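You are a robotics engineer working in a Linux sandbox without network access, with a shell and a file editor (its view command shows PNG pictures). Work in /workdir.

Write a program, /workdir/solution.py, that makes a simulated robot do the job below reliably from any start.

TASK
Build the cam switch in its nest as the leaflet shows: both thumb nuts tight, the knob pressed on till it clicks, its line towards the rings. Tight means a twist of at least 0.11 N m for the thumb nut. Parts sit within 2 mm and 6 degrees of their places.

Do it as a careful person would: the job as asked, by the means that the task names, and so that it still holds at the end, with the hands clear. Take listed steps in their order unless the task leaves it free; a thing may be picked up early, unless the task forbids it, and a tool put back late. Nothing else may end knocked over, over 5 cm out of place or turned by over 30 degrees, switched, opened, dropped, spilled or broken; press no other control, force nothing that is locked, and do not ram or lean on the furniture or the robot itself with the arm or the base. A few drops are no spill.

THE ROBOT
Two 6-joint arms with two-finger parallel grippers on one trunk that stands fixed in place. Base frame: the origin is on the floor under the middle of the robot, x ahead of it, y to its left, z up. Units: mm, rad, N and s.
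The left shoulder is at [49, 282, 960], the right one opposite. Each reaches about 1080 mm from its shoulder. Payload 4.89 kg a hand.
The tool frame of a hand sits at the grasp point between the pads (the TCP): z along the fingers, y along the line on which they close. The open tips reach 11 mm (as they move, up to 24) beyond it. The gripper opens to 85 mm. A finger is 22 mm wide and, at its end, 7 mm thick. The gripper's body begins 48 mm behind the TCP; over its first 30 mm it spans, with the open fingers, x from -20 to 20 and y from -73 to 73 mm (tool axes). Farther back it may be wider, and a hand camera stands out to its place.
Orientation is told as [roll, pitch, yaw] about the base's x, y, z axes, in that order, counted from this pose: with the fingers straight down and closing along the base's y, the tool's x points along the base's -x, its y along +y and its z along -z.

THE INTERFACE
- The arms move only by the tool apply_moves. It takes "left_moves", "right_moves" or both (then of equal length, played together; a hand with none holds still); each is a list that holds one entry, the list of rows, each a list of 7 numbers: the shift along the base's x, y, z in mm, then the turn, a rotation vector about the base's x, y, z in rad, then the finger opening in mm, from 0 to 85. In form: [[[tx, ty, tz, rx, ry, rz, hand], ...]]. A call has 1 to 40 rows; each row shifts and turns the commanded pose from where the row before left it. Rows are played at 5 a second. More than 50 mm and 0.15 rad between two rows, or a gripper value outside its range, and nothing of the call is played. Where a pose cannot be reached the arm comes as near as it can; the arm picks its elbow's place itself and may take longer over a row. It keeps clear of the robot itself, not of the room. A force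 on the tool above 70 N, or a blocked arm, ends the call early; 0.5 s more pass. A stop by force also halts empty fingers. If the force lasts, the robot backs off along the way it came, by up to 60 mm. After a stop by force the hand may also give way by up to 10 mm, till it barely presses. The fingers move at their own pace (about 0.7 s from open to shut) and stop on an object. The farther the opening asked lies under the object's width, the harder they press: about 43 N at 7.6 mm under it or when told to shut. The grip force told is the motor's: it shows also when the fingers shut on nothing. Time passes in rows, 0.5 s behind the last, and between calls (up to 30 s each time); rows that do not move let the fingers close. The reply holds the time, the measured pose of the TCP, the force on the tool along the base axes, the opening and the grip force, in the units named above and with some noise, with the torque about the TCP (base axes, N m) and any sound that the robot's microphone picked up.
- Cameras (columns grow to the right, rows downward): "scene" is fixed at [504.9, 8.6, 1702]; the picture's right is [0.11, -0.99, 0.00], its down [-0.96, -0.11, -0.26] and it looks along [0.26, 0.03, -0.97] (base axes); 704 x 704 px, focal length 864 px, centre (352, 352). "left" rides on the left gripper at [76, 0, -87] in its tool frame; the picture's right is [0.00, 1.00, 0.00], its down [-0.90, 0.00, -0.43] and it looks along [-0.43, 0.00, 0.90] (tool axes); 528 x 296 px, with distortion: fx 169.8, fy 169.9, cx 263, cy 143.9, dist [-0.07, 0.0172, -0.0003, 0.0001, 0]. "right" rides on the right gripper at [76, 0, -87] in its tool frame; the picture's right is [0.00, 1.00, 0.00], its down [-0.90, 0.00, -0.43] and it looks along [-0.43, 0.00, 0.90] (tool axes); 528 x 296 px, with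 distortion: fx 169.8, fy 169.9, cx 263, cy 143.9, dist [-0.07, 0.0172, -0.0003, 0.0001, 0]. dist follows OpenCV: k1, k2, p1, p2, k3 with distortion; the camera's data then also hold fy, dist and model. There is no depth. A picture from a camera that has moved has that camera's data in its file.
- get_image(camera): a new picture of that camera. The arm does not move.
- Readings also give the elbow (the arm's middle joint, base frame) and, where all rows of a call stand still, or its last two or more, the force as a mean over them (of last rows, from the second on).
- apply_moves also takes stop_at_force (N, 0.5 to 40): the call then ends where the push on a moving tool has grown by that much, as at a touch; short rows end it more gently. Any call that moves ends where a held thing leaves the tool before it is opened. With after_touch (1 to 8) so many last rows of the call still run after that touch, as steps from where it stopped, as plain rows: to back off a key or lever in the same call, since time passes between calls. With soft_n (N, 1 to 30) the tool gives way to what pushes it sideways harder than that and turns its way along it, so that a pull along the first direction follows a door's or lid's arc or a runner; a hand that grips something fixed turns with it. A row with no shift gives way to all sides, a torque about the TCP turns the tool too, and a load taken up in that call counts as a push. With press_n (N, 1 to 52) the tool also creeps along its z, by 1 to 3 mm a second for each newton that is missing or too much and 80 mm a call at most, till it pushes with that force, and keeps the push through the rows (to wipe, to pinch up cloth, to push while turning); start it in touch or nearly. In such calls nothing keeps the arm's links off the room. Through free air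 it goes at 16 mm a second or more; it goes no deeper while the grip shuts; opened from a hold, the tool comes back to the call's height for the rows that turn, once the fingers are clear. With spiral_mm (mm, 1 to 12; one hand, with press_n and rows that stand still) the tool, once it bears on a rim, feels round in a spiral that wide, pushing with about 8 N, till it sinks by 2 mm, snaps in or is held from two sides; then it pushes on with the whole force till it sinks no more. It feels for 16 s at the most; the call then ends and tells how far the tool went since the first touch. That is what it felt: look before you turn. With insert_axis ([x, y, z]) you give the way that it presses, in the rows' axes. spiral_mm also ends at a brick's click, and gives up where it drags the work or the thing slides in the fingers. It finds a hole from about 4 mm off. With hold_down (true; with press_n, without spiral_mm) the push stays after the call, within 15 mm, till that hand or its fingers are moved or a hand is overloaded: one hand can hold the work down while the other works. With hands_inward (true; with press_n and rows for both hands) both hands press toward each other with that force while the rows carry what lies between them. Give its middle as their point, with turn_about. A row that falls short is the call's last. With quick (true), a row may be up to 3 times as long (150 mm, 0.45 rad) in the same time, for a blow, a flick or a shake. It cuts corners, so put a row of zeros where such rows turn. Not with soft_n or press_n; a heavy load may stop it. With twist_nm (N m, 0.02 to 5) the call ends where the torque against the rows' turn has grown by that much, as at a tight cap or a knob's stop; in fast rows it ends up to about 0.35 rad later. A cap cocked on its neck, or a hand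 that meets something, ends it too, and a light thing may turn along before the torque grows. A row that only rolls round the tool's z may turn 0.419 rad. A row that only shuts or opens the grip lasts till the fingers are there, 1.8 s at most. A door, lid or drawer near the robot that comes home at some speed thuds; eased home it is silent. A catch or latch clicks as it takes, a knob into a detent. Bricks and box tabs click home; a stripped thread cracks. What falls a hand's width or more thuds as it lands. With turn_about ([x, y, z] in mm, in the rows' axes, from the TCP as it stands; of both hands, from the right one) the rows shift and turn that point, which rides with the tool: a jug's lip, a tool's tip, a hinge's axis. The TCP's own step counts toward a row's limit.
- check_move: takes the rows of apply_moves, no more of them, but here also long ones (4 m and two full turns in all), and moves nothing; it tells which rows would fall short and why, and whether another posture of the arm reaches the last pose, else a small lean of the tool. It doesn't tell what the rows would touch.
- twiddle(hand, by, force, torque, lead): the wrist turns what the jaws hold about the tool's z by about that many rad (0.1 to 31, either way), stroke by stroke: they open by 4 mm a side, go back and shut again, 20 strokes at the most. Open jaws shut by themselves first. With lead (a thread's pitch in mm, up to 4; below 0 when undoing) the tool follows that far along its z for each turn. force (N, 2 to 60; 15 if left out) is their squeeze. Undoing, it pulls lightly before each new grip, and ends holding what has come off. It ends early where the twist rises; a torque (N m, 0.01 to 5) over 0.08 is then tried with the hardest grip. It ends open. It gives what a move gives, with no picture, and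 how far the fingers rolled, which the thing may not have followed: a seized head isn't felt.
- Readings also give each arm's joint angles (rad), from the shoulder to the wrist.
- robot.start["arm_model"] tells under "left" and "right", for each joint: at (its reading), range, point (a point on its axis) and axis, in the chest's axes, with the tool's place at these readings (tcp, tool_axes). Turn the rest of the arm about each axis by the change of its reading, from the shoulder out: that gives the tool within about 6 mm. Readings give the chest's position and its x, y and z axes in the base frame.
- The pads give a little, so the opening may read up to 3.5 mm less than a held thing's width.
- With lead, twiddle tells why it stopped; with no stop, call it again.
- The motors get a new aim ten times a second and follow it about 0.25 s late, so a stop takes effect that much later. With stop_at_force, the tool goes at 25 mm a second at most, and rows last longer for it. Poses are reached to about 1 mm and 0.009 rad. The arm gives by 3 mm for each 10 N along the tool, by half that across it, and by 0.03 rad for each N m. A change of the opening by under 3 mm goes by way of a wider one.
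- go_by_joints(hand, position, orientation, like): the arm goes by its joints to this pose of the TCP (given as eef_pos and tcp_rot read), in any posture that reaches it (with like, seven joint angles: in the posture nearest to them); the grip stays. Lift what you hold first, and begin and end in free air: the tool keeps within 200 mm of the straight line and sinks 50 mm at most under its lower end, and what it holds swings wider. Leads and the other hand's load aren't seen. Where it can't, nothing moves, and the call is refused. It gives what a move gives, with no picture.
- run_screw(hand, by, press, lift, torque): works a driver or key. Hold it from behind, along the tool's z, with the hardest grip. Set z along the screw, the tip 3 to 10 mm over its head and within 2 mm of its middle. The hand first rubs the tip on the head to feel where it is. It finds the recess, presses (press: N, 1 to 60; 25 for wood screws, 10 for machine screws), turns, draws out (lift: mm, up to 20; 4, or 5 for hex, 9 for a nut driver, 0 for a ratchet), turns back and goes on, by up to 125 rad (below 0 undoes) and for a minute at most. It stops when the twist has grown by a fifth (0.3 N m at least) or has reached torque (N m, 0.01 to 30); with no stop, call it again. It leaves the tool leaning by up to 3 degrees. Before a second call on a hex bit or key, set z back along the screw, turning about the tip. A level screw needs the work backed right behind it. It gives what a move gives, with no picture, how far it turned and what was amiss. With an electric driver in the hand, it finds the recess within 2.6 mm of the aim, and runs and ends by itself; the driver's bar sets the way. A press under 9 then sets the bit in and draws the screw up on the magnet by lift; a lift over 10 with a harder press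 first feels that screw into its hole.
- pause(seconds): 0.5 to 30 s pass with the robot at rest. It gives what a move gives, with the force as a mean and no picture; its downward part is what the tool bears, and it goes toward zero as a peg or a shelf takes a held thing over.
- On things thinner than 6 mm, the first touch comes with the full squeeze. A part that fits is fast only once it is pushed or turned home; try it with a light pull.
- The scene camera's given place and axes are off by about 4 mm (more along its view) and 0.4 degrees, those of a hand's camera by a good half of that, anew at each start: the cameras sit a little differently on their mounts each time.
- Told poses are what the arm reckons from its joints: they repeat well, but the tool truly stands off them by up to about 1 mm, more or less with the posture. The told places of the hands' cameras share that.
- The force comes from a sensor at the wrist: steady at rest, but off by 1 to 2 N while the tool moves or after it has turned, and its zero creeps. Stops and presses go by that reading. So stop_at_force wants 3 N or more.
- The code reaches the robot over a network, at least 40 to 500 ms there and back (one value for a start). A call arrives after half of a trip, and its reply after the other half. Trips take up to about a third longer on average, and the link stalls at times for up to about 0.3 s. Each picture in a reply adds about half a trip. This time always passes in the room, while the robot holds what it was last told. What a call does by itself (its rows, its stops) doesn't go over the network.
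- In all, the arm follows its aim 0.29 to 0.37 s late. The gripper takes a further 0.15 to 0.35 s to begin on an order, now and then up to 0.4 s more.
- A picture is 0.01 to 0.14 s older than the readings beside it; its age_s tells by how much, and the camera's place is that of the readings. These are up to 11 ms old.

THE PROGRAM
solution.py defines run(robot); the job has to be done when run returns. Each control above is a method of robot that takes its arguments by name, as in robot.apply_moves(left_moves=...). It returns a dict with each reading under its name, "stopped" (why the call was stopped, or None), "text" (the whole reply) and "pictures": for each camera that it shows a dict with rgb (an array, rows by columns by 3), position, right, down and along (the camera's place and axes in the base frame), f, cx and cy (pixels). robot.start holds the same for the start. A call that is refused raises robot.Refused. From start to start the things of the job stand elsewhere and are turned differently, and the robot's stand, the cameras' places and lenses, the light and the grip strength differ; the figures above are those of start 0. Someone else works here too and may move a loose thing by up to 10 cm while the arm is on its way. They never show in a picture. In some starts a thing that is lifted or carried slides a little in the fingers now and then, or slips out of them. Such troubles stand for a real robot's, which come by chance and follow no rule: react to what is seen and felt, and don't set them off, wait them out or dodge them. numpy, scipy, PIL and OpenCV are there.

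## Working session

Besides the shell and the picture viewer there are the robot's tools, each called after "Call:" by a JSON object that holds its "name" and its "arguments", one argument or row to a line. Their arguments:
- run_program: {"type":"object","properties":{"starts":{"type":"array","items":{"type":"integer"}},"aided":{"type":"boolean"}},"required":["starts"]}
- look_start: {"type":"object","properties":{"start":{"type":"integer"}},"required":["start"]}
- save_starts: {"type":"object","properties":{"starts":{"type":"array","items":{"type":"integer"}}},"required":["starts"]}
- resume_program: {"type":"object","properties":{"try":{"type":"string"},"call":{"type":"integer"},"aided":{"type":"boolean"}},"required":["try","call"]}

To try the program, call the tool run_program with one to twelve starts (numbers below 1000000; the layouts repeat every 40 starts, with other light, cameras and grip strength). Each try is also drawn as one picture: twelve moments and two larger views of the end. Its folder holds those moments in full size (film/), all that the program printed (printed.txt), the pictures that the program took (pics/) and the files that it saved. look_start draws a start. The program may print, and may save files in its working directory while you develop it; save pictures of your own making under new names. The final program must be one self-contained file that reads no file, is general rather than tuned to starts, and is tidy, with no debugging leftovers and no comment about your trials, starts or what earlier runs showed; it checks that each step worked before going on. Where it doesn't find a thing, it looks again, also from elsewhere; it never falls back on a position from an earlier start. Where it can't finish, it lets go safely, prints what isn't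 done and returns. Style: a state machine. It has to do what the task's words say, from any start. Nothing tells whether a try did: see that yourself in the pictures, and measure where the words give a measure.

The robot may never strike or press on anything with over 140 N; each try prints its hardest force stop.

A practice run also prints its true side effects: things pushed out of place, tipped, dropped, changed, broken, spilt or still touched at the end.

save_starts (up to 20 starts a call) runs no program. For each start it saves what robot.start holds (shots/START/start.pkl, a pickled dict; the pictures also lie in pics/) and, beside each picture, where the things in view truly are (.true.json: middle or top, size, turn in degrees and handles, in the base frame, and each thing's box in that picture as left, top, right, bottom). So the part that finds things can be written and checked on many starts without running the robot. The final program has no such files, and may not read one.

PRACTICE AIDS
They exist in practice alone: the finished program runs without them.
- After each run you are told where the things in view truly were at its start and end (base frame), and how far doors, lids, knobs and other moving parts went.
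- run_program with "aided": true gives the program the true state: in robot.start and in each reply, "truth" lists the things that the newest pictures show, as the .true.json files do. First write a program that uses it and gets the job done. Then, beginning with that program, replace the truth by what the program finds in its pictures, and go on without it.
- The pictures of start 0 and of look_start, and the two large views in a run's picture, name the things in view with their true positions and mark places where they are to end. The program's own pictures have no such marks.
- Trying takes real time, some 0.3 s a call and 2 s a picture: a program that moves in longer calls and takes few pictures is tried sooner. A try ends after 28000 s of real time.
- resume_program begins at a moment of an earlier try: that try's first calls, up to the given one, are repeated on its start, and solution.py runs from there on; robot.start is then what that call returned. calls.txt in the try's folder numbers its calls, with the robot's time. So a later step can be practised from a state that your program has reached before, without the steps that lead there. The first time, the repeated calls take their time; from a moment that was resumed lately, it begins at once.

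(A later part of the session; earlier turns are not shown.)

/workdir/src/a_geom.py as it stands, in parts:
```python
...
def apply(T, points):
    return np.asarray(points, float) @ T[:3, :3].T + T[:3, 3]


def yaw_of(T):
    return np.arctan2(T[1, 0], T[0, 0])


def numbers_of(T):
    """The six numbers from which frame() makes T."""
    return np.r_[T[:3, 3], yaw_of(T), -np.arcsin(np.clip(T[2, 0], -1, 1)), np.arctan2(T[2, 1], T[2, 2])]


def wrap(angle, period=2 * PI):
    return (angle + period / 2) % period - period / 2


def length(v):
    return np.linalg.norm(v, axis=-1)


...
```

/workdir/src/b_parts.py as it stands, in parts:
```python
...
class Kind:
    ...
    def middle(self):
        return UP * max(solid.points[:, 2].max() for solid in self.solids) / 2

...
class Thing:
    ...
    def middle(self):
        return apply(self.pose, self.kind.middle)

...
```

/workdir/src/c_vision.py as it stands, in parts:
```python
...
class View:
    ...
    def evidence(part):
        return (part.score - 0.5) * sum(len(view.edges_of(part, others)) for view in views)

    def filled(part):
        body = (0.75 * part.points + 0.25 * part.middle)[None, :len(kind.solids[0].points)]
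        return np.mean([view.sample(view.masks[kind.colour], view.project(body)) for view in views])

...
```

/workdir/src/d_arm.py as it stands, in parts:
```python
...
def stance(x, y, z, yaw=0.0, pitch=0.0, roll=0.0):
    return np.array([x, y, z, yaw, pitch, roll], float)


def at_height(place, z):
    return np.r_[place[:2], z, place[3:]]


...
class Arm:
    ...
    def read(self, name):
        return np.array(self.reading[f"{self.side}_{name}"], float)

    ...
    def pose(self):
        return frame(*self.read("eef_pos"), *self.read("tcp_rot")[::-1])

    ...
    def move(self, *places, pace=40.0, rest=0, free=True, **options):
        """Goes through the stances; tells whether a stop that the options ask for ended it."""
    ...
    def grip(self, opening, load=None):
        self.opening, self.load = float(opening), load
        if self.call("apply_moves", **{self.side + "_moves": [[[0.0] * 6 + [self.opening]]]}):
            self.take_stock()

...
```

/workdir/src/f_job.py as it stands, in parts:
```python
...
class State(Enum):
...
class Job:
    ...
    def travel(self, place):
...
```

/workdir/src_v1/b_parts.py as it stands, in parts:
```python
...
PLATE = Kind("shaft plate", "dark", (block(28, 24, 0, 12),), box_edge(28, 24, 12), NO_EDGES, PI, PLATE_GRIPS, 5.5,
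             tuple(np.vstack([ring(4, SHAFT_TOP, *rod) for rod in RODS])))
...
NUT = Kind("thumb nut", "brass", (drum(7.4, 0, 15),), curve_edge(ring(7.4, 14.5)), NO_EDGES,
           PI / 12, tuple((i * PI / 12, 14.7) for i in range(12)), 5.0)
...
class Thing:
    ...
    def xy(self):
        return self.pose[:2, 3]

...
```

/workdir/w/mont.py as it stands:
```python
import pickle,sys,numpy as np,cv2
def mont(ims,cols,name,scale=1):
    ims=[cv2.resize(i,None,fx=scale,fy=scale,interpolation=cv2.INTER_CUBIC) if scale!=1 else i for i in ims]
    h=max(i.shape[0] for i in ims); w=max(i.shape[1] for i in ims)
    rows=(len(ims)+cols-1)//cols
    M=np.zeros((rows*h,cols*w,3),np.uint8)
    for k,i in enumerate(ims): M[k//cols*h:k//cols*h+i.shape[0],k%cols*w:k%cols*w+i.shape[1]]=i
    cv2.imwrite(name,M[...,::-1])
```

```bash
cd /workdir && cat src/f_job.py
```

```text
# ----------------------------------------------------------------- the job

PATIENCE = 14            # visits to one state within one step of the leaflet
NUT_TORQUE = 0.16        # asked for, to be safely over the task's 0.11
NUT_RUN = 25.0           # a nut that runs down its rod turns by more than this


class State(Enum):
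    SURVEY = auto()      # look over the bench with the scene camera
    SEARCH = auto()      # look for what is missing with the hands' cameras
    CHOOSE = auto()      # pick the next part, and a hand and a grasp for it
    CALIBRATE = auto()   # measure a hand's camera against the nest
    STUDY = auto()       # find out how a doubtful part lies
    MEASURE = auto()     # measure a standing part from above
    GRASP = auto()
    SHIFT = auto()       # stand the held part on a free spot
    INSPECT = auto()     # look at the held part, over its seat
    INSERT = auto()
    TIGHTEN = auto()
    PRESS = auto()
    VERIFY = auto()      # look whether the part sits
    RECOVER = auto()     # get clear after a mishap
    FINISH = auto()      # let go and take the hands away
    END = auto()


class Job:
    def __init__(self, robot):
        self.robot = robot
        self.arms = [Arm(robot, side) for side in ("left", "right")]
        self.bench = Bench(self.arms)
        self.arm = self.arms[0]  # the one at work
        self.doubtful = self.grasp = None
        self.held = None         # the held part's pose in the hand's frame
        self.fast = False        # the step's nut is tight, or its knob has clicked
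        self.turned = 0.0
        self.visits = Counter()

    def run(self):
        state = State.SURVEY
        while state is not State.END:
            self.visits[state] += 1
            if self.visits[state] > PATIENCE:
                state = State.FINISH
            try:
                state = getattr(self, "do_" + state.name.lower())()
            except (Mishap, self.robot.Refused) as trouble:
                print(f"{state.name.lower()}: {trouble}")
                state = State.END if self.visits[State.FINISH] > 2 else State.RECOVER
        missing = ", ".join(kind.name for kind in self.bench.wanted)
        print(f"Not done; still to be fitted: {missing}." if missing else "The cam switch is built.")

    @property
    def step(self):
        return STEPS[len(self.bench.built)]

    # ---- moving about

    @property
    def travel_z(self):
        if self.held is None:
            return self.bench.safe_z
        points = apply(self.held, self.grasp.part.kind.points)
        return self.bench.top + 14 + (-points[:, 2].min() if self.grasp.exact else length(points).max())

    def park(self, arm):
        if length((arm.stance - arm.rest)[:3]) > 5:
            arm.move(*self.bench.route(arm, arm.rest, self.travel_z), rest=1)

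    def travel(self, place):
        for arm in self.arms:
            if arm is not self.arm:
                self.park(arm)
        self.arm.move(*self.bench.route(self.arm, place, self.travel_z), rest=1)
        error = self.arm.measured - place
        if length(error[:3]) > 6 or length(error[3:]) > 0.06:
            self.arm.take_stock()
            raise Mishap(f"the {self.arm.side} hand did not get where it was sent")

    def look(self, xy, yaws, **wish):
        """Pictures of xy, one for each yaw of the hand for which there is a viewpoint."""
        views = []
        for yaw in yaws:
            place = self.bench.viewpoint(self.arm, xy, yaw, **wish)[1]
            if place is not None:
                self.arm.opening = 85.0
                self.travel(place)
                views.append(self.arm.look())
        return views

    def let_go(self, opening):
        self.arm.grip(opening)
        z, self.held = max(self.travel_z, self.bench.safe_z), None
        self.arm.rise(z, pace=25)

    # ---- deciding

    def work_with(self, arm, state):
        self.arm = arm
        return state if arm.calibrated else State.CALIBRATE

    def best_eye(self, xy):
        return min(self.arms, key=lambda arm: self.bench.viewpoint(arm, xy, arm.heading(xy) + 2, back=100)[0]
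                   + (arm is not self.bench.builder))

    def off_seat(self, part):
        """How far a part is beside its seat, over it, and turned from it."""
        x, y, z, yaw, *_ = numbers_of(inverse(self.bench.seated(self.step).pose) @ part.pose)
        return np.hypot(x, y), z, 0.0 if part.kind is NUT else abs(wrap(yaw, part.kind.period))

    def sits(self, part):
        beside, over, turned = self.off_seat(part)
        return beside < 2 and abs(over) < 2 and turned < 0.1 and (self.fast or part.kind not in (NUT, KNOB))

    def next_step(self):
        self.bench.built.append(self.bench.seated(self.step))
        self.bench.clutter = []
        self.fast, self.turned, self.visits = False, 0.0, Counter()
        return State.SURVEY if self.bench.wanted else State.FINISH

    # ---- states

    def do_survey(self):
        for arm in self.arms:
            self.park(arm)
        view = View(self.robot.get_image(camera="scene")["pictures"]["scene"])
        view.pose[:3, 3] += self.bench.scene_error
        self.bench.take_in(view)
        dev_loose(self.bench)  # DEV
        return State.CHOOSE

    def do_search(self):
        bench = self.bench
        if self.visits[State.SEARCH] > 6:
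            return State.FINISH
        if bench.nest is None:
            self.arm = self.arms[self.visits[State.SEARCH] % 2]
            self.travel(stance(620, self.arm.base[1] / 4, bench.z + LEAFLET_TOP + 60))
            bench.take_in(self.arm.look())
            return State.SURVEY
        kind = self.step.kind
        if self.visits[State.SEARCH] % 2:
            bench.loose.append(Thing(kind, bench.nest.pose, sure=False))
            return State.CHOOSE
        bench.clutter = []
        spots = [xy for xy in bench.nest.xy + grid(np.arange(-180, 200, 120), np.arange(-420, 450, 120))
                 if cv2.pointPolygonTest(np.float32(bench.outline), xy, False) > 0]
        for xy in sorted(spots, key=lambda xy: length(xy - bench.nest.xy)):
            self.arm = self.best_eye(xy)
            for view in self.look(xy, [self.arm.heading(xy)], back=40):
                chart = bench.chart(view, xy, 150)
                for part in bench.loose:
                    chart.cover(part)
                for part in chart.find(kind, least=0.4):
                    bench.loose.append(Thing(kind, part.pose, sure=False))
                    return State.CHOOSE
        return State.SURVEY

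    def do_choose(self):
        bench = self.bench
        if not bench.wanted:
            return State.FINISH
        if bench.nest is None:
            return State.SEARCH
        if not bench.builder.calibrated:
            return self.work_with(bench.builder, State.CHOOSE)
        parts = [part for part in bench.loose if part.kind is self.step.kind]
        self.doubtful = next((part for part in parts if not part.sure), None)
        if self.doubtful:
            return self.work_with(self.best_eye(self.doubtful.xy), State.STUDY)
        if len(parts) < bench.wanted.count(self.step.kind):
            return State.SEARCH
        parts = [part for part in parts if not bench.stands(part)] or parts
        plans = [bench.plan_grasp(part, self.arms) for part in parts]
        if not any(plans):
            plans = [bench.plan_grasp(other, self.arms, may_fit=False) for other in bench.loose
                     if other not in parts and other.distance(parts[0].points).min() < 30]
        if not any(plans):
            bench.loose.remove(parts[0])
            raise Mishap(f"no hand gets at the {self.step.kind.name}")
        self.grasp = min(filter(None, plans), key=lambda plan: plan.cost)
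        return self.work_with(self.grasp.arm, State.MEASURE if bench.stands(self.grasp.part) else State.GRASP)

    def do_calibrate(self):
        arm, bench, nest = self.arm, self.bench, self.bench.nest
        heading = arm.heading(nest.xy)
        wishes = ((-2.6, 15), (-2.6, 90), (-1.5, 25), (0, 100), (0, 25), (1.5, 25), (2.6, 90), (2.6, 15))
        views = [view for turn, back in (wishes if arm is bench.builder else wishes[2:6])
                 for view in self.look(nest.xy, [heading + turn], back=back)]
        spread = (0.5, 0.5, 0.5, 0, 0, 0)
        if arm is bench.builder:
            nest = best_of(bench.refine(view, [guess]) for view in views
                           for guess in Chart(view, nest.xy, 110, bench.z).find(NEST))
            if nest is None or nest.score < 0.6:
                self.bench = Bench(self.arms)
                raise Mishap("the nest is not where it seemed to be")
            nest.pose[2, 3] = self.touch_floor(nest) - NEST_FLOOR
            spread = (10, 10, 0, 0.1, 0, 0)
        nest, nudge = fit(views, nest, spread, bench.built, (9, 6, 4, 2.5, 1.5), (3, 3, 4, 0.005, 0.005, 0.005))
        print("   calibrated", arm.side, len(views), numbers_of(nudge) * [1, 1, 1, 1e3, 1e3, 1e3], nest.score, numbers_of(nest.pose))  # DEV
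        if nest.score < 0.6 and self.visits[State.CALIBRATE] < 3:
            raise Mishap("the pictures of the nest do not agree")
        arm.camera, arm.calibrated = arm.camera @ nudge, True
        if arm is bench.builder:
            bench.correct(nest)
        return State.CHOOSE

    def touch_floor(self, nest):
        """The height of the nest's floor, felt with the finger tips."""
        arm, bench = self.arm, self.bench
        arm.opening = 10.0
        z = bench.z + NEST_FLOOR + tip_reach(arm.opening)
        place = max((stance(*nest.xy, z, arm.heading(nest.xy) + turn) for turn in (1.6, 0.8, 0, -0.8)),
                    key=lambda place: min(bench.clearance([place], arm.opening, bench.nest), 25))
        self.travel(at_height(place, bench.safe_z))
        if arm.feel(z + 12, 10, 5) or not arm.feel(z - 12):
            raise Mishap("the nest's floor is not where it should be")
        return arm.pose[2, 3] - tip_reach(arm.opening) + 0.2

    def do_study(self):
        bench, guess, kind = self.bench, self.doubtful, self.doubtful.kind
        xy, half, wish = guess.xy, 20 + kind.radius / 2, dict(back=100, pitch=-0.35, z=bench.z + 2 * kind.radius + 38)
        if length(xy - bench.nest.xy) < 70:
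            xy, half, wish = bench.nest.xy, 85, dict(back=85, z=bench.safe_z + 15)
        heading = self.arm.heading(xy)
        views = self.look(xy, heading + np.array([-2.35, -0.8, 0.8, 2.35]), **wish)
        bench.loose.remove(guess)
        others = [thing for thing in bench.things() if length(thing.xy - xy) < half + 60 + thing.kind.radius]
        places = grid(*(np.arange(-half, half, 2.5) + middle for middle in xy), bench.z + np.arange(4, 105, 2.5))
        gaps = np.min([places[:, 2] - bench.z] + [thing.distance(places) for thing in others], 0)
        dev_study(views, kind, places[(gaps > 2) & (gaps < kind.radius + 2)], others)  # DEV
        part = locate(views, kind, places[(gaps > 2) & (gaps < kind.radius + 2)], others)
        if part is None:
            bench.clutter.append(guess)
            return State.SURVEY
        dev_seen("studied", part, part.middle[2], np.degrees(part.tilt))  # DEV
        beside, over, _ = self.off_seat(part)
        foot = self.step.seat[2] + over
        threaded = kind is not PLATE and beside < 4 and part.tilt < 0.3 and foot < self.step.entry - 1
        if part.tilt < 0.3 and self.sits(part) or threaded and kind is CAM:
            return self.next_step()
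        if threaded:
            part.pose = frame(z=over) @ bench.seated(self.step).pose
        elif part.tilt < 0.03 + 2.5 / kind.radius and part.pose[2, 3] < bench.z + 2.5:
            part.pose = frame(*part.xy, bench.z, yaw_of(part.pose))
        bench.loose.append(part)
        return State.CHOOSE

    def do_measure(self):
        bench, part = self.bench, self.grasp.part
        for view in self.look(part.xy, [self.grasp.place[3]]):
            found = bench.chart(view, part.xy, 110).find(part.kind, 3, 0.55)
            near = [guess for guess in found if length(guess.xy - part.xy) < 15]
            seen = bench.refine(view, near + [part], bench.things(part))
            dev_seen("measure", seen, len(near), seen.xy - part.xy)  # DEV
            if not near or seen.score < 0.6:
                break
            part.pose = seen.pose
            for other in bench.loose:
                if other is not part and bench.stands(other) and other.distance(part.points).min() < 40:
                    seen = bench.refine(view, [other], bench.things(other))
                    other.pose = seen.pose if seen.score > 0.7 else other.pose
            self.grasp = bench.plan_grasp(part, self.arms, part.kind is self.step.kind)
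            return State.GRASP if self.grasp and self.grasp.arm is self.arm else State.CHOOSE
        bench.loose.remove(part)
        raise Mishap(f"the {part.kind.name} does not stand where it was seen")

    def do_grasp(self):
        arm, bench, grasp, part = self.arm, self.bench, self.grasp, self.grasp.part
        arm.opening = max(grasp.opening, 50.0)
        self.travel(at_height(grasp.place, self.travel_z))
        hover = grasp.place + stance(0, 0, 35)
        if bench.clearance([hover], arm.opening) > 4:
            arm.move(hover, rest=1)
        bench.loose.remove(part)
        again = fit([arm.look()], part, (5, 5, 0, 0.2, 0, 0), bench.things())[0]
        dev_seen("again", again, again.xy - part.xy, grasp.place[3:], grasp.pitch, grasp.opening - grasp.width, grasp.exact, grasp.cost)  # DEV
        if again.score < 0.35 or length(again.xy - part.xy) > (2.5 if grasp.exact else 4):
            raise Mishap(f"the {part.kind.name} is no longer where it was measured")
        arm.grip(grasp.opening)
        if arm.feel(grasp.place[2], 8, 5) and arm.pose[2, 3] > grasp.place[2] + 2:
            raise Mishap(f"the fingers met something over the {part.kind.name}")
        self.held = inverse(frame(*arm.pose[:3, 3], *grasp.place[3:])) @ part.pose
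        self.held[1, 3] -= apply(self.held, part.kind.middle)[1]
        arm.grip(0, grasp.width)
        print("   gripped", arm.read("grip_width"), arm.read("gripper_force"), arm.read("ft_force"), arm.pose[:3, 3] - grasp.place[:3])  # DEV
        if grasp.exact and not bench.stands(part):
            return State.INSERT
        dev_fault(self, "lift")  # DEV
        arm.rise(self.travel_z, pace=25)
        return State.INSPECT if grasp.exact else State.SHIFT

    def do_shift(self):
        arm, bench, kind = self.arm, self.bench, self.grasp.part.kind
        place = bench.plan_setdown(self.grasp, self.held)
        if place is None:
            place = self.grasp.place
        self.travel(at_height(place, self.travel_z))
        arm.feel(place[2] + 12, 10, 5) or arm.feel(place[2] - 3)
        part = Thing(kind, arm.pose @ self.held)
        print("   set down", place, "gap", part.points[:, 2].min() - bench.z, arm.read("ft_force"))  # DEV
        if part.points[:, 2].min() > bench.z + 8.5 and not bench.clutter:
            bench.clutter.append(Thing(kind, frame(*part.xy, bench.z)))
            raise Mishap("the spot is not free")
        self.let_go(self.grasp.width + 16)
        bench.loose.append(Thing(kind, frame(*part.xy, bench.z, yaw_of(part.pose)), sure=self.grasp.part.tilt < 0.5))
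        return State.CHOOSE

    def do_inspect(self):
        arm, kind = self.arm, self.step.kind
        seat = self.bench.seated(self.step).pose
        places = [arm.stance_of(seat @ frame(yaw=turn) @ inverse(self.held))
                  for turn in np.arange(0, 2 * PI - 0.01, kind.period)]
        rods = yaw_of(seat) + np.arctan2(*RODS[0][::-1])
        place = min(places, key=lambda p: abs(p[3] - arm.heading(p)) + 4 * abs(wrap(p[3] - rods, PI)))
        dev_fault(self, "carry", place)  # DEV
        self.travel(at_height(place, self.travel_z))
        view, thought = arm.look(), arm.pose @ self.held
        seen = best_of(fit([view], Thing(kind, frame(z=-slide) @ thought), (0.2, 0.2, 4, 0.02, 0, 0))[0]
                       for slide in (0, 6))
        slide = thought[2, 3] - seen.pose[2, 3]
        dev_held(arm, kind, self.held, slide, seen.score)  # DEV
        askew = abs(slide) > 3 or seen.score < 0.4
        return State.SHIFT if askew and self.visits[State.INSPECT] < 3 else State.INSERT

    def do_insert(self):
        arm, step = self.arm, self.step
        lift = self.bench.z - self.held[2, 3]            # from a height of the part's foot to the TCP's
        goal = step.seat[2] - 2
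        if step.kind is CAM:                             # the fingers do not fit into the deck's well
            goal = step.seat[2] + 12 - step.kind.grip_z
        arm.sounds = ""
        dev_fault(self, "insert")  # DEV
        legs = ((step.entry + 5, 10, 4), (step.entry - 3, 14, 1), (goal, 10, 2.5))
        if step.kind is NUT:
            legs = legs[0], (goal, 4, 1)
        any(arm.feel(lift + foot, force, pace) for foot, force, pace in legs)
        dev_arm("down", arm, lift)  # DEV
        if arm.pose[2, 3] - lift > step.entry - 2.5 and self.visits[State.INSERT] > 1:
            arm.move(rest=4, press_n=10, spiral_mm=2.5)
            dev_arm("spiral", arm, lift)  # DEV
            arm.feel(lift + goal, *legs[-1][1:])
        foot = arm.pose[2, 3] - lift
        if foot > step.entry - 2.5:
            raise Mishap(f"the {step.kind.name} does not go on")
        if step.kind in (NUT, KNOB):
            return State.TIGHTEN if step.kind is NUT else State.PRESS
        if foot > goal + 4:
            arm.feel(lift + goal, 25)
            dev_arm("pushed", arm, lift)  # DEV
        self.let_go(self.grasp.width + 10)
        return State.VERIFY

    def do_tighten(self):
        arm, stopped = self.arm, None
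        lift, self.held = self.bench.z - self.held[2, 3], None
        while not stopped and self.turned < 3 * NUT_RUN:
            dev_twist(self)  # DEV
            rolled, stopped = arm.twiddle(NUT_RUN, torque=NUT_TORQUE)
            dev_arm("twiddled", arm, lift)  # DEV
            self.turned += max(rolled, 1.0)
        self.fast = stopped is not None and ("torque" in stopped or "hard" in stopped)
        dev_twisted(self)  # DEV
        arm.rise(self.travel_z, pace=25)
        return State.VERIFY

    def do_press(self):
        arm = self.arm
        for force in (25, 40, 50):
            arm.move(rest=8, press_n=force)
            dev_arm("pressed", arm, self.bench.z - self.held[2, 3])  # DEV
            self.fast = self.fast or "snap" in arm.sounds or "click" in arm.sounds
            if self.fast:
                break
        self.fast = self.fast or abs(self.off_seat(Thing(KNOB, arm.pose @ self.held))[1]) < 1
        self.let_go(self.grasp.width + 10)
        return State.VERIFY

    def do_verify(self):
        bench, seated = self.bench, self.bench.seated(self.step)
        z = max(bench.safe_z, seated.points[:, 2].max() + 38)
        views = [view for back in (76, 10) for view in self.look(seated.xy, [self.arm.stance[3]], back=back, z=z)]
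        seen = fit(views, seated, (2, 2, 3, 0.05, 0, 0), bench.fixed)[0]
        dev_seen("seated", seen, self.off_seat(seen))  # DEV
        if seen.score < 0.5 or not self.sits(seen):
            raise Mishap(f"the {seen.kind.name} does not seem to sit")
        return self.next_step()

    def do_recover(self):
        arm = self.arm
        if arm.load is None and self.held is not None:
            self.held = None
            arm.grip(self.grasp.opening)
        arm.rise(max(arm.stance[2], self.travel_z + 15), pace=25)
        return State.SURVEY if self.held is None else State.SHIFT

    def do_finish(self):
        self.visits[State.FINISH] += 1
        if self.arm.load is not None:
            self.do_shift()
        for arm in self.arms:
            self.park(arm)
        return State.END


def run(robot):
    Job(robot).run()
```

```bash
cd /workdir && cat w/dev.py w/lib.py w/t_scene.py
```

```text
# ---- dev wrapper
import pickle as _pk, traceback as _tb, time as _tm
class _Rec:
    def __init__(s,robot): s._r=robot; s.start=robot.start; s.Refused=robot.Refused; s.log=[('start',{},robot.start)]; s.truth=robot.start.get('truth'); s.t=0; s.wall={}
    def __getattr__(s,name):
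        f=getattr(s._r,name)
        def g(**kw):
            t0=_tm.time(); r=f(**kw); s.wall[name]=s.wall.get(name,0)+_tm.time()-t0; s.log.append((name,kw,r))
            if r.get('truth'): s.truth=r['truth']
            s.t=r.get('time',s.t)
            extra={k:v for k,v in r.items() if not k.startswith(('left','right','chest','stopped in row')) and k not in('text','time','truth','pictures','taken','stopped')}
            if r.get('stopped') and 'as much as was asked' not in r['stopped']: extra['stopped']=r['stopped'][:160]
            if extra: print(f'  [{len(s.log)-1} {name} t={s.t}]',extra)
            return r
        return g
_run=run
import builtins as _bi
_out=[]
def print(*a): _out.append(' '.join(str(x) for x in a))
def run(robot):
    global REC
    np.set_printoptions(suppress=True,precision=2,linewidth=200)
    REC=_Rec(robot)
    try: _run(REC)
    except Exception: print('CRASH',_tb.format_exc())
    print('wall',{k:round(v) for k,v in REC.wall.items()},'cpu',round(_tm.process_time()),_out[-1][-400:])
    _pk.dump(REC.log,open('log.pkl','wb')); open('dev.txt','w').write('\n'.join(_out)+'\n'); _bi.print(_out[-1][-500:])
_names={'shaft plate':'shaft plate','blue contact deck':'blue deck','red contact deck':'red deck','yellow contact deck':'yellow deck','dial plate':'dial plate','switch cam':'cam','thumb nut':'thumb nut','bar knob':'knob'}
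def _true(kind,pose):
    c=apply(pose,[0,0,36 if kind is PLATE else 8 if kind is NUT else kind.height/2])
    T=[t for t in (REC.truth or []) if _names.get(t['name'])==kind.name]
    if not T: return None,c
    return min(T,key=lambda t:length(np.array(t['centre'])-c)),c
def dev_seen(tag,thing,*a):
    t,c=_true(thing.kind,thing.pose)
    print('  ',tag,thing.kind.name,thing.xy,f'{thing.score:.2f}',*[np.round(np.array(x,float),2) for x in a],'| true-est',None if t is None else (np.round(t['centre']-c,1).tolist(),round(float(np.degrees(wrap(np.radians(t['yaw'])-yaw_of(thing.pose),thing.kind.period))),1),t['tilt']))
def dev_held(arm,kind,held):
    t,c=_true(kind,arm.pose@held)
    if t: print('   held',numbers_of(held)[:3],'true-est in hand',arm.pose[:3,:3].T@(t['centre']-c),'tilt',t['tilt'],'w',arm.read('grip_width'))
def dev_arm(tag,arm,lift):
    print('  ',tag,f'foot {arm.pose[2,3]-lift:.1f}',arm.pose[:2,3],arm.read('tcp_rot').tolist(),'F',arm.read('ft_force'),'T',arm.read('torque'),'w',arm.read('grip_width'),'stop' if arm.reading['stopped'] else '')
def _trace(name,f):
    def g(self):
        print(f'{name[3:].upper()} step {self.done} call {len(REC.log)-1} t={REC.t}')
        if len(REC.log)>600: raise RuntimeError('too many calls')
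        return f(self)
    return g
if 'Job' in globals():
    for _n in [n for n in dir(Job) if n.startswith('do_')]: setattr(Job,_n,_trace(_n,getattr(Job,_n)))
import sys,pickle,json,time,glob; sys.path.insert(0,'w')
from mont import mont
exec(''.join(open(f).read() for f in sorted(glob.glob('src/*.py'))))
names={'shaft plate':PLATE,'blue contact deck':BLUE,'red contact deck':RED,'yellow contact deck':YELLOW,'dial plate':DIAL,'switch cam':CAM,'thumb nut':NUT,'bar knob':KNOB}
np.set_printoptions(suppress=True,precision=2,linewidth=200)
def hit(v,uv,z):
    r=least_squares(lambda p:v.project(np.r_[p,z])-uv,v.pose[:2,3]+v.pose[:2,2]*30); return r.x
def overlay(v,sets,scale=4,box=None):
    uvs=[v.project(s) for s in sets]
    if box is None:
        a=np.vstack(uvs); c=(a.min(0)+a.max(0))/2; h=(a.max(0)-a.min(0)).max()/2+10; box=(c[0]-h,c[1]-h,2*h); scale=380/(2*h)
    M=np.array([[scale,0,-box[0]*scale],[0,scale,-box[1]*scale]])
    im=cv2.warpAffine(np.uint8(v.rgb),M,(int(box[2]*scale),)*2,flags=cv2.INTER_CUBIC)
    for k,uv in enumerate(uvs):
        for p in (uv-box[:2])*scale: cv2.circle(im,tuple(np.int32(p*8)),10,[(255,0,255),(0,255,255),(255,255,0)][k%3],-1,cv2.LINE_AA,3)
    return im
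exec(open('w/lib.py').read())
class R: pass
for i in range(20):
    r=R(); r.start=pickle.load(open(f'shots/{i}/start.pkl','rb')); v=View(r.start['pictures']['scene'])
    T=json.load(open(f'shots/{i}/pics/000_scene.true.json'))['things']
    t0=time.time()
    b=Bench([Arm(r,s) for s in('left','right')]); b.take_in(v); n=b.nest
    msg=f'{i} nest {n.xy} {np.degrees(yaw_of(n.pose)):.0f} {n.score:.2f} leaf {b.leaflet.score:.2f} {time.time()-t0:.1f}s'; sc={}
    for t in T:
        if t['name'] not in names: continue
        k=names[t['name']]; p=np.array(t['centre'][:2])
        f=min([f for f in b.loose if f.kind is k],key=lambda f:length(f.xy-p),default=None)
        if f is None or length(f.xy-p)>22: msg+=f' MISS {k.name}'; continue
        e=np.degrees(wrap(yaw_of(f.pose)-np.radians(t['yaw']),k.period))
        sc[k.name[:3]]=min(sc.get(k.name[:3],9),round(f.score,2))
        if abs(e)>10: msg+=f' YAW {k.name} {e:.0f}'
    print(msg,list(sc.values()))
    t0=time.time(); out=[]
    for st in STEPS:
        P=[(b.plan_grasp(p,b.arms),p) for p in b.loose if p.kind is st.kind]
        if P:
            g,p=min(P,key=lambda x:x[0].cost if x[0] else 999)
            out.append('NONE' if g is None else f'{g.cost:.0f}{"" if g.exact else g.arm.side[0]}{"" if g.opening-g.width==16 else "/%d"%(g.opening-g.width)}'); b.loose.remove(p)
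        b.built.append(b.seated(st))
    print('    ',b.builder.side,out,f'{time.time()-t0:.1f}s', 'stretch',max(b.builder.stretch(stance(*b.seated(s).xy,b.z+140,0)) for s in STEPS).round(3))
```

View /workdir/start0/pics/000_scene.png

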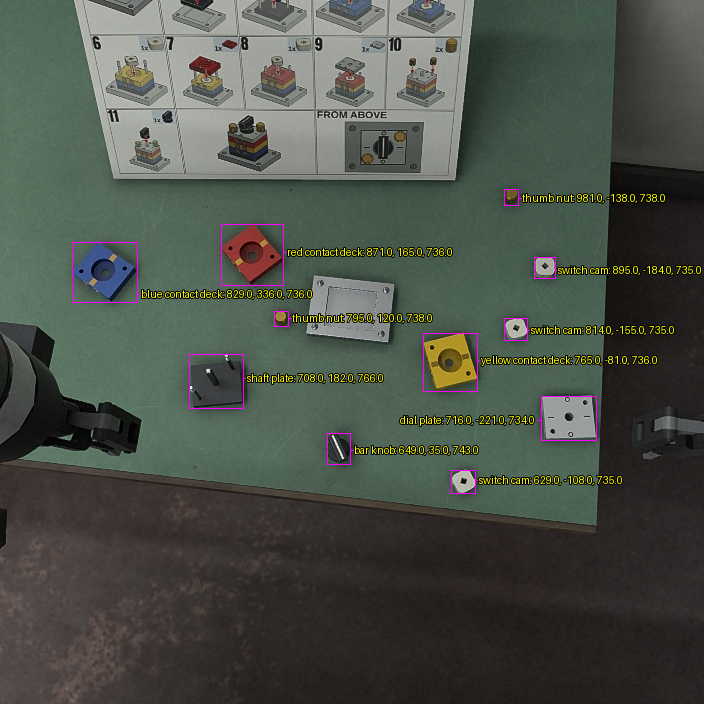

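```bash
cd /workdir && ls runs | tail -30; ls runs/010_start3 | head; cat runs/010_start3/dev.txt | cut -c1-220 | head -150; cat w/mont.py; df -h . | tail -1
```

```text
002_start0
003_start0
004_start0
005_start0
006_start0
007_start0
007_start19
007_start9
008_start0
009_start0
010_start1
010_start11
010_start13
010_start15
010_start17
010_start18
010_start19
010_start2
010_start3
010_start4
010_start5
010_start6
calls.txt
dev.txt
film
film.png
log.pkl
pics
printed.txt
solution.py
SURVEY step 0 call 0 t=0
CALIBRATE step 0 call 3 t=5.0
calibrated left 8 [-1.39  0.45 -1.55  2.35 -3.35 -2.29  1.21 -1.04 -0.  ] 1.0 [765.08  90.16 730.1    1.57  -0.     0.  ]
CHOOSE step 0 call 23 t=42.5
MEASURE step 0 call 23 t=42.5
   measure shaft plate [690.83 317.02] 0.95 0.9 [-1.38 -0.4 ] | true-est ([-0.8, -1.0, -0.1], -0.1, 0)
GRASP step 0 call 25 t=46.0
   again shaft plate [690.64 316.38] 0.92 [-0.19 -0.64] [-0.35 -0.  ] 16.0 1.0 | true-est ([-0.6, -0.4, -0.1], -0.0, 0)
   gripped 56.2 [-0.4  0.   0.3] [-0.1  0.   0.2] [-0.03 -0.42 -0.02]
INSPECT step 0 call 32 t=56.0
   in hand [ 0.48 -0.05 -0.    0.3   0.  ] 0.77
   in hand [ 0.51 -0.14 -0.47  0.14  1.32] 0.73
   held [ -0.11   0.   -25.4 ] true-est in hand [-0.65  0.22  0.2 ] tilt 0 w 56.2
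INSERT step 0 call 34 t=58.2
   entered foot 9.0 [765.3  89.9] [0.002, -0.003, -0.002] F [ 0.  -0.1 -1. ] T [ 0.01 -0.01  0.01] w 56.2 
   down foot 8.1 [765.4  89.7] [0.0, -0.001, -0.002] F [-0.4  0.3  4. ] T [-0.02  0.14 -0.01] w 56.2 
VERIFY step 0 call 39 t=67.3
   seated shaft plate [765.08  90.16] 1.00 | true-est ([-0.1, -0.2, -0.1], 0.1, 0)
CHOOSE step 1 call 41 t=69.0
MEASURE step 1 call 41 t=69.0
   measure blue deck [809.08 297.27] 0.98 0.83 [-1.12 -1.12] | true-est ([-0.1, -0.3, -0.6], 0.5, 0)
GRASP step 1 call 43 t=71.6
   again blue deck [809.4  296.92] 0.97 [ 0.32 -0.35] [ 0.51 -0.  ] 16.0 1.0 | true-est ([-0.4, 0.1, -0.6], 0.5, 0)
   gripped 56.2 [-0.7  0.3  0.2] [-0.1  0.   0. ] [ 0.02 -0.07  0.18]
INSPECT step 1 call 50 t=81.6
   in hand [ 0.03 -0.13  0.   -0.24 -0.  ] 0.84
   in hand [-0.15 -0.15  0.37 -0.23 -0.59] 0.84
   held [  0.02   0.   -22.1 ] true-est in hand [ 0.35  0.07 -0.1 ] tilt 0 w 56.2
INSERT step 1 call 52 t=83.9
   entered foot 73.5 [765.5  89.9] [0.002, -0.002, 0.0] F [ 0.4  0.2 -0.3] T [-0.03  0.07  0.  ] w 56.2 
   down foot 20.0 [765.8  90. ] [0.002, 0.0, 0.0] F [-1.2  0.1  3.9] T [ 0.01 -0.01  0.01] w 56.2 
VERIFY step 1 call 57 t=95.7
   seated blue deck [765.08  90.16] 1.00 | true-est ([0.9, -0.2, -0.6], 0.1, 0)
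CHOOSE step 2 call 59 t=97.5
MEASURE step 2 call 59 t=97.5
   measure cam [855.01  67.11] 1.00 0.87 [-1.14 -0.27] | true-est ([-0.0, -0.1, -0.1], 0.8, 0)
GRASP step 2 call 61 t=100.5
   again cam [854.95  66.74] 1.00 [-0.06 -0.37] [-0.28 -0.  ] 16.0 1.0 | true-est ([0.1, 0.3, -0.1], -0.4, 0)
   gripped 22.3 [-0.1  0.2  0.2] [0. 0. 0.] [ 0.09 -0.11  0.16]
INSPECT step 2 call 68 t=111.4
   in hand [ 0.12 -0.19 -0.    0.33  0.  ] 0.98
   in hand [-0.03 -0.19  0.11  0.34  0.43] 0.98
   held [ -0.17   0.   -26.4 ] true-est in hand [-0.   -0.43  0.1 ] tilt 0 w 22.3
INSERT step 2 call 70 t=113.3
   entered foot 77.2 [765.3  90.2] [0.005, -0.002, -0.783] F [ 0.1 -0.3  0.1] T [0.01 0.02 0.01] w 22.3 
   down foot 32.3 [765.   90.2] [0.005, -0.002, -0.783] F [-0.2  0.2  0.3] T [-0.03 -0.03 -0.02] w 22.3 
VERIFY step 2 call 75 t=124.2
   seated cam [765.08  90.16] 1.00 | true-est ([-0.1, -0.2, -0.6], -3.9, 0)
CHOOSE step 3 call 77 t=126.2
MEASURE step 3 call 77 t=126.2
   measure yellow deck [734.22 435.55] 0.98 0.76 [-2.02 -1.86] | true-est ([-0.2, -0.5, -0.6], -0.1, 0)
GRASP step 3 call 79 t=128.9
   again yellow deck [734.4  435.22] 1.00 [ 0.17 -0.33] [-0.49 -0.  ] 16.0 1.0 | true-est ([-0.4, -0.2, -0.6], 0.0, 0)
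   gripped 47.9 [ 0.2 -0.2 -0.1] [0. 0. 0.] [-0.02 -0.35 -0.04]
INSPECT step 3 call 86 t=138.5
   in hand [ 0.43 -0.14  0.   -0.11 -0.  ] 0.98
   in hand [ 0.34 -0.14  0.12 -0.1   0.05] 0.98
   held [ -0.14   0.   -23.4 ] true-est in hand [ 0.68 -0.17 -0.  ] tilt 0 w 47.9
INSERT step 3 call 88 t=142.2
   entered foot 73.8 [765.4  89.4] [-0.002, 0.002, -1.571] F [-0.1  0.3 -0.2] T [-0.02 -0.02  0.  ] w 47.9 
   down foot 33.3 [765.4  90.1] [0.0, 0.0, -1.571] F [-0.7  0.6  5.7] T [-0.04  0.1   0.01] w 47.9 
VERIFY step 3 call 93 t=154.1
   seated yellow deck [765.08  90.16] 1.00 | true-est ([-0.1, -0.2, -0.6], 0.1, 0)
CHOOSE step 4 call 95 t=155.9
MEASURE step 4 call 95 t=155.9
   measure cam [690.55  34.57] 1.00 0.86 [-0.59 -0.85] | true-est ([-0.5, -0.6, -0.1], 0.0, 0)
GRASP step 4 call 97 t=160.7
   again cam [690.63  34.32] 1.00 [ 0.08 -0.25] [ 0.47 -0.  ] 16.0 1.0 | true-est ([-0.6, -0.3, -0.1], 0.1, 0)
   gripped 22.0 [-0.2  0.  -0.2] [0.  0.1 0.1] [ 0.55 -0.17 -0.04]
INSPECT step 4 call 104 t=171.1
   in hand [ 0.25 -0.18  0.    0.03 -0.  ] 0.98
   in hand [ 0.16 -0.18  0.18  0.04 -0.24] 0.98
   held [ -0.31   0.   -26.2 ] true-est in hand [-0.64 -0.28  0.2 ] tilt 0 w 22.0
INSERT step 4 call 106 t=174.1
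   entered foot 77.0 [765.5  89.5] [0.002, 0.002, -0.785] F [-0.5  0.8 -0.2] T [-0.11 -0.06  0.01] w 22.0 
   down foot 45.7 [765.9  89.3] [0.0, 0.002, -0.785] F [ 0.  -0.2  0.1] T [ 0.01 -0.01 -0.01] w 22.0 
VERIFY step 4 call 111 t=183.4
   seated cam [765.08  90.16] 1.00 | true-est ([-0.1, -1.2, -0.6], 0.1, 0)
CHOOSE step 5 call 113 t=185.3
MEASURE step 5 call 113 t=185.3
   measure red deck [639.03 180.38] 0.99 0.79 [-0.14 -0.06] | true-est ([-0.0, -0.4, -0.6], 0.5, 0)
GRASP step 5 call 115 t=187.2
   again red deck [639.1  179.93] 1.00 [ 0.06 -0.44] [-0.79 -0.  ] 16.0 1.0 | true-est ([-0.1, 0.1, -0.6], 0.5, 0)
   gripped 47.9 [0.3 0.4 0.1] [0.  0.  0.1] [-0.03 -0.18  0.16]
INSPECT step 5 call 122 t=197.3
   in hand [ 0.53 -0.12  0.   -0.06 -0.  ] 0.99
   in hand [ 0.25 -0.13  0.37 -0.05  0.26] 0.98
   held [ -0.15   0.   -23.6 ] true-est in hand [ 0.94 -0.14 -0.1 ] tilt 0 w 47.9
INSERT step 5 call 124 t=199.7
   entered foot 73.4 [765.5  89.5] [0.002, 0.005, -1.567] F [ 0.1 -0.1 -0.5] T [0.01 0.02 0.  ] w 47.9 
   down foot 45.8 [765.5  90. ] [0.002, -0.002, -1.576] F [-0.5  0.2  3.9] T [0.04 0.11 0.  ] w 47.9 
VERIFY step 5 call 129 t=209.4
   seated red deck [765.08  90.16] 1.00 | true-est ([-0.1, -0.2, -0.6], 0.1, 0)
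CHOOSE step 6 call 131 t=210.7
MEASURE step 6 call 131 t=210.7
   measure cam [722.21 153.44] 1.00 0.86 [-0.96 -0.97] | true-est ([-0.2, -0.4, -0.1], -0.3, 0)
GRASP step 6 call 133 t=214.3
   again cam [721.93 153.34] 1.00 [-0.27 -0.1 ] [-0.19 -0.  ] 16.0 0.0 | true-est ([0.1, -0.3, -0.1], -0.2, 0)
   gripped 22.0 [0.4 0.5 0.2] [-0.1  0.   0. ] [ 0.11 -0.27 -0.04]
FERRY step 6 call 140 t=223.6
CHOOSE step 6 call 145 t=233.6
MEASURE step 6 call 145 t=233.6
   measure cam [714.96 189.4 ] 1.00 0.87 [-0.33  0.1 ] | true-est ([0.0, -0.4, -0.1], 0.0, 0)
GRASP step 6 call 147 t=238.1
   again cam [715.02 189.22] 1.00 [ 0.06 -0.17] [-1.71 -0.  ] 16.0 1.0 | true-est ([-0.0, -0.2, -0.1], -0.0, 0)
   gripped 22.0 [-0.1 -0.4  0.1] [0.  0.  0.1] [0.04 0.2  0.26]
INSPECT step 6 call 154 t=248.0
   in hand [ 0.05 -0.23  0.    0.06 -0.  ] 0.97
   in hand [-0.06 -0.22  0.17  0.05  0.04] 0.97
   held [  0.15   0.   -26.5 ] true-est in hand [-0.11 -0.48  0.1 ] tilt 0 w 22.0
INSERT step 6 call 156 t=250.7
   entered foot 76.9 [765.   90.6] [-0.004, 0.002, -0.787] F [ 0.6 -0.4  0.4] T [0.   0.09 0.01] w 22.0 
   down foot 58.7 [765.5  90.4] [0.005, -0.002, -0.787] F [ 0.5 -0.2  0.3] T [ 0.02  0.08 -0.01] w 22.0 
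VERIFY step 6 call 161 t=259.1
   seated cam [765.08  90.16] 1.00 | true-est ([0.9, -0.2, -0.6], 0.1, 0)
CHOOSE step 7 call 163 t=260.9
MEASURE step 7 call 163 t=260.9
   measure dial plate [823.1  -31.24] 1.00 0.89 [-1.03 -0.62] | true-est ([-0.1, 0.2, -0.6], 0.5, 0)
GRASP step 7 call 165 t=264.8
   again dial plate [823.12 -31.18] 1.00 [0.02 0.06] [ 0.1 -0. ] 16.0 1.0 | true-est ([-0.1, 0.2, -0.6], 0.5, 0)
   gripped 47.9 [-0.1 -0.4  0.1] [0.  0.  0.2] [0.3  0.44 0.16]
INSPECT step 7 call 172 t=275.1
   in hand [ 0.28 -0.1   0.    0.02 -0.  ] 0.98
   in hand [ 0.07 -0.12  0.64  0.   -0.65] 0.99
   held [ -0.39   0.   -23.1 ] true-est in hand [0.25 0.   0.1 ] tilt 0 w 47.9
INSERT step 7 call 174 t=278.8
   entered foot 74.1 [765.1  89.6] [0.0, -0.002, -1.569] F [ 0.3  0.6 -0.9] T [-0.1   0.04  0.  ] w 47.9 
   down foot 58.8 [765.4  90. ] [-0.002, -0.002, -1.567] F [-1.   0.1  4.4] T [0.06 0.05 0.01] w 47.9 
VERIFY step 7 call 179 t=287.6
   seated dial plate [765.08  90.16] 1.00 | true-est ([-0.1, -0.2, -0.6], 0.1, 0)
CHOOSE step 8 call 181 t=289.5
MEASURE step 8 call 181 t=289.5
   measure thumb nut [769.44 180.71] 1.00 0.91 [-0.74 -0.69] | true-est ([0.6, -0.7, -0.1], 2.6, 0)
GRASP step 8 call 183 t=292.4
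   again thumb nut [769.48 181.23] 1.00 [0.04 0.51] [-1.23 -0.  ] 16.0 1.0 | true-est ([0.5, -1.2, -0.1], 7.1, 0)
   gripped 14.8 [-0.1 -0.4  0.2] [0. 0. 0.] [-0.24  0.09  0.43]
INSPECT step 8 call 190 t=303.8
   in hand [-0.2  -0.33 -0.   -0.   -0.  ] 0.71
   in hand [ 1.64 -0.19 -1.65  0.06 -2.9 ] 0.77
   held [  0.25   0.   -29.9 ] true-est in hand [ 0.03 -0.57 -0.1 ] tilt 0 w 14.8
INSERT step 8 call 192 t=305.7
   down foot 72.7 [749.  110.5] [0.0, 0.002, -0.787] F [-0.2  0.1 -0.1] T [0.03 0.   0.  ] w 14.8 stop
TIGHTEN step 8 call 194 t=309.9
  [195 twiddle t=373.2] {'fingers rolled': 17.802, 'strokes': 7}
   twiddled foot 71.1 [749.3 110.4] [0.002, -0.011, -2.881] F [-1.9 -2.4 -1.7] T [ 0.35 -0.31  0.02] w 22.3 
  [196 twiddle t=434.4] {'fingers rolled': 15.708, 'strokes': 6}
   twiddled foot 70.0 [749.5 110.5] [-0.003, -0.004, -2.883] F [-2.2 -2.7 -1.8] T [ 0.4  -0.37  0.02] w 22.3 
  [197 twiddle t=469.8] {'fingers rolled': 4.102, 'strokes': 4, 'stopped': 'the twist at the wrist rose to the torque asked for'}
   twiddled foot 69.1 [749.4 110.3] [-0.004, 0.007, -0.403] F [ 0.6  0.2 -0.2] T [-0.04  0.1  -0.01] w 22.3 stop
VERIFY step 8 call 198 t=471.3
import pickle,sys,numpy as np,cv2
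def mont(ims,cols,name,scale=1):
    ims=[cv2.resize(i,None,fx=scale,fy=scale,interpolation=cv2.INTER_CUBIC) if scale!=1 else i for i in ims]
    h=max(i.shape[0] for i in ims); w=max(i.shape[1] for i in ims)
    rows=(len(ims)+cols-1)//cols
    M=np.zeros((rows*h,cols*w,3),np.uint8)
    for k,i in enumerate(ims): M[k//cols*h:k//cols*h+i.shape[0],k%cols*w:k%cols*w+i.shape[1]]=i
    cv2.imwrite(name,M[...,::-1])
/dev/vda        252G  2.4G   79G   3% /
```

```bash
cd /workdir && cat > w/dev.py <<'EOF'

# ---- dev wrapper
import pickle as _pk, traceback as _tb, time as _tm, os as _os
CFG=globals().get('CFG',{})
class _Rec:
    def __init__(s,robot): s._r=robot; s.start=robot.start; s.Refused=robot.Refused; s.log=[('start',{},robot.start)]; s.truth=robot.start.get('truth'); s.t=0; s.wall={}; s.extra=[]
    def __getattr__(s,name):
        f=getattr(s._r,name)
        def g(**kw):
            t0=_tm.time(); r=f(**kw); s.wall[name]=s.wall.get(name,0)+_tm.time()-t0; s.log.append((name,kw,r))
            if r.get('truth'): s.truth=r['truth']
            s.t=r.get('time',s.t)
            extra={k:v for k,v in r.items() if not k.startswith(('left','right','chest','stopped in row')) and k not in('text','time','truth','pictures','taken','stopped')}
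            if r.get('stopped') and 'as much as was asked' not in r['stopped']: extra['stopped']=r['stopped'][:160]
            if extra: print(f'  [{len(s.log)-1} {name} t={s.t}]',extra)
            return r
        return g
_run=run
import builtins as _bi
_out=[]
def print(*a): _out.append(' '.join(str(x) for x in a))
class _Stop(BaseException): pass
def run(robot):
    global REC,PLAN
    np.set_printoptions(suppress=True,precision=2,linewidth=200)
    REC=_Rec(robot)
    key=tuple(int(round(x)) for x in list(robot.start['left_eef_pos'])+list(robot.start['right_eef_pos']))
    PLAN=dict(CFG.get('all',{})); PLAN.update(CFG.get(CFG.get('keys',{}).get(key),{})); print('plan',key,PLAN)
    try: _run(REC)
    except _Stop: print('stopped by plan')
    except Exception: print('CRASH',_tb.format_exc())
    print('wall',{k:round(v) for k,v in REC.wall.items()},'cpu',round(_tm.process_time()),'calls',len(REC.log),_out[-1][-400:])
    _pk.dump(REC.log,open('log.pkl','wb')); _pk.dump(REC.extra,open('extra.pkl','wb')); open('dev.txt','w').write('\n'.join(_out)+'\n'); _bi.print(_out[-1][-500:])
_names={'shaft plate':'shaft plate','blue contact deck':'blue deck','red contact deck':'red deck','yellow contact deck':'yellow deck','dial plate':'dial plate','switch cam':'cam','thumb nut':'thumb nut','bar knob':'knob'}
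def _true(kind,pose):
    c=apply(pose,[0,0,36 if kind is PLATE else 8 if kind is NUT else kind.middle[2]])
    T=[t for t in (REC.truth or []) if _names.get(t['name'])==kind.name]
    if not T: return None,c
    return min(T,key=lambda t:length(np.array(t['centre'])-c)),c
def dev_seen(tag,thing,*a):
    t,c=_true(thing.kind,thing.pose)
    print('  ',tag,thing.kind.name,thing.xy,f'{thing.score:.2f}',*[np.round(np.array(x,float),2) for x in a],'| true-est',None if t is None else (np.round(t['centre']-c,1).tolist(),round(float(np.degrees(wrap(np.radians(t['yaw'])-yaw_of(thing.pose),thing.kind.period))),1),t['tilt']))
def dev_loose(bench):
    odd=[]
    for p in bench.loose:
        t,c=_true(p.kind,p.pose)
        if not p.sure or (REC.truth and (t is None or length(np.array(t['centre'])-c)>6)): odd.append((p.kind.name,p.xy.round().tolist(),round(p.score,2),p.sure,t and t['centre']))
    miss=Counter(k.name for k in bench.wanted)-Counter(p.kind.name for p in bench.loose)
    if odd or miss: print('   loose odd',odd,'missing',dict(miss))
def dev_held(arm,kind,held,slide,score):
    t,c=_true(kind,arm.pose@held)
    REC.extra.append(('held',len(REC.log)-1,arm.side,kind.name,arm.pose@arm.camera,arm.pose@held))
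    print('   held',numbers_of(held)[:3],f'slide {slide:.1f} score {score:.2f}','w',arm.read('grip_width'),*(('true-est in hand',arm.pose[:3,:3].T@(t['centre']-c),'tilt',t['tilt']) if t else ()))
def dev_arm(tag,arm,lift):
    print('  ',tag,f'foot {arm.pose[2,3]-lift:.1f}',arm.pose[:2,3],arm.read('tcp_rot').tolist(),'F',arm.read('ft_force'),'T',arm.read('torque').tolist(),'w',arm.read('grip_width'),'stop' if arm.reading['stopped'] else '')
def dev_study(views,kind,places,others):
    REC.extra.append(('study',len(REC.log)-1,[dict(rgb=np.uint8(v.rgb),pose=v.pose,f=v.focal[0],fy=v.focal[1],cx=v.centre[0]+.5,cy=v.centre[1]+.5,dist=v.dist) for v in views],kind.name,np.float32(places),[(o.kind.name,o.pose) for o in others],REC.truth))
    print('   study',kind.name,len(views),'views, truth',[(t['centre'],t['yaw'],t['tilt']) for t in REC.truth or [] if _names.get(t['name'])==kind.name])
def dev_found(found,evidence,filled):
    for p in sorted(found,key=evidence)[::-1][:3]: print('     cand',p.middle,f'tilt {np.degrees(p.tilt):.0f} score {p.score:.2f} ev {evidence(p):.0f} fill {filled(p):.2f}')
def dev_fault(job,phase,place=None):
    k=(len(job.bench.built),phase); arm=job.arm
    f=PLAN.pop(k,None)
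    if f is None: return
    print('   FAULT',k,f)
    def drop():
        arm.reading=REC.apply_moves(**{arm.side+'_moves':[[[0.]*6+[job.grasp.width+14]]*4]}); arm.grip(0,arm.load)
    if phase=='lift':
        arm.move(arm.stance+stance(0,0,f[0]),arm.stance+stance(0,0,f[0],0,f[1])); drop()
    if phase=='carry':
        job.travel(at_height(place+stance(f[0],f[1],0,0,f[2]),job.travel_z)); drop()
    if phase=='insert':
        arm.move(arm.stance+stance(*f)); job.visits[State.INSERT]+=1
def dev_twist(job):
    pass
def dev_twisted(job):
    pass
def _trace(name,f):
    def g(self):
        print(f'{name[3:].upper()} step {len(self.bench.built)} call {len(REC.log)-1} t={REC.t}')
        if len(REC.log)>PLAN.get('calls',900) or len(self.bench.built)>=PLAN.get('until',99): raise _Stop()
        return f(self)
    return g
if 'Job' in globals():
    if 'patch' in globals(): patch()
    for _n in [n for n in dir(Job) if n.startswith('do_')]: setattr(Job,_n,_trace(_n,getattr(Job,_n)))
EOF
cat > w/keys.py <<'EOF'
import pickle
K={}
for i in range(20):
    s=pickle.load(open(f'shots/{i}/start.pkl','rb')); K[tuple(int(round(x)) for x in list(s['left_eef_pos'])+list(s['right_eef_pos']))]=i
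print(len(K)); open('w/x_keys.py','w').write('\nCFG={"keys":%r}\n'%K)
EOF
python3 w/keys.py; python3 - <<'EOF'
import pickle
for i in (1,3):
    a=pickle.load(open(f'/workdir/runs/010_start{i}/log.pkl','rb'))[0][2]; b=pickle.load(open(f'/workdir/shots/{i}/start.pkl','rb'))
    print(a['left_eef_pos'],b['left_eef_pos'])
EOF
grep -h -A12 "^TIGHTEN" runs/010_start1/dev.txt | cut -c1-250
```

```text
20
[595.2, 225.6, 988.6] [595.2, 225.6, 988.6]
[612.5, 463.7, 968.0] [612.5, 463.7, 968.0]
TIGHTEN step 8 call 219 t=379.1
  [220 twiddle t=440.8] {'fingers rolled': 17.104, 'strokes': 6}
   twiddled foot 70.6 [748.5  10.4] [0.002, 0.003, -2.185] F [-1.2  0.6 -1. ] T [-0.06 -0.22 -0.02] w 23.3 
  [221 twiddle t=501.2] {'fingers rolled': 15.708, 'strokes': 6}
   twiddled foot 68.9 [749.1   9.6] [0.002, -0.005, -2.19] F [-1.3  0.7 -0.7] T [-0.05 -0.24  0.  ] w 23.3 
  [222 twiddle t=539.1] {'fingers rolled': 4.974, 'strokes': 4, 'stopped': 'it turns too hard, or the strokes slip, at about 0.14 N m'}
   twiddled foot 69.0 [749.3   9.4] [-0.005, -0.011, -1.566] F [-1.4  0.5 -1.4] T [-0.04 -0.22 -0.01] w 24.1 stop
VERIFY step 8 call 223 t=540.7
   seated thumb nut [749.02   9.94] 1.00 | true-est ([-0.0, 0.1, -0.1], 1.0, 0)
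CHOOSE step 9 call 225 t=543.0
MEASURE step 9 call 225 t=543.0
   measure thumb nut [777.73 -99.61] 1.00 0.89 [-0.13  0.02] | true-est ([0.3, -0.4, -0.1], -6.2, 0)
GRASP step 9 call 227 t=549.3
--
TIGHTEN step 9 call 238 t=569.1
  [239 twiddle t=632.2] {'fingers rolled': 17.279, 'strokes': 7}
   twiddled foot 71.0 [781.1 -30.2] [-0.004, -0.003, -2.355] F [-1.6  1.  -0.6] T [-0.11 -0.29 -0.02] w 23.3 
  [240 twiddle t=693.6] {'fingers rolled': 15.708, 'strokes': 6}
   twiddled foot 69.3 [780.4 -30.3] [-0.005, 0.007, -2.358] F [-1.4  1.  -1. ] T [-0.07 -0.26 -0.02] w 23.3 
  [241 twiddle t=733.5] {'fingers rolled': 5.079, 'strokes': 4, 'stopped': 'it turns too hard, or the strokes slip, at about 0.14 N m'}
   twiddled foot 70.0 [780.7 -29.9] [0.004, 0.013, -1.854] F [-1.6 -0.3 -0.5] T [ 0.07 -0.29 -0.03] w 23.3 stop
VERIFY step 9 call 242 t=735.1
   seated thumb nut [781.02 -30.06] 1.00 | true-est ([-0.0, 0.1, -0.1], -6.0, 0)
CHOOSE step 10 call 244 t=737.4
MEASURE step 10 call 244 t=737.4
   measure knob [843.51  16.82] 1.00 0.93 [0.43 0.55] | true-est ([0.5, 0.2, -0.6], 0.1, 0)
GRASP step 10 call 246 t=739.8
```

```bash
cd /workdir && cat > mk.sh <<'EOF'
#!/bin/bash
cd /workdir; cat src/*.py w/x_keys.py $1 w/dev.py > solution.py; python3 -m py_compile solution.py; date
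EOF
cat > w/x_a.py <<'EOF'
CFG['all']={'until':8}
EOF
./mk.sh w/x_a.py; python3 -m pyflakes solution.py 2>&1 | head
```

```text
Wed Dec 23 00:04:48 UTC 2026
python3.13: No module named pyflakes
```

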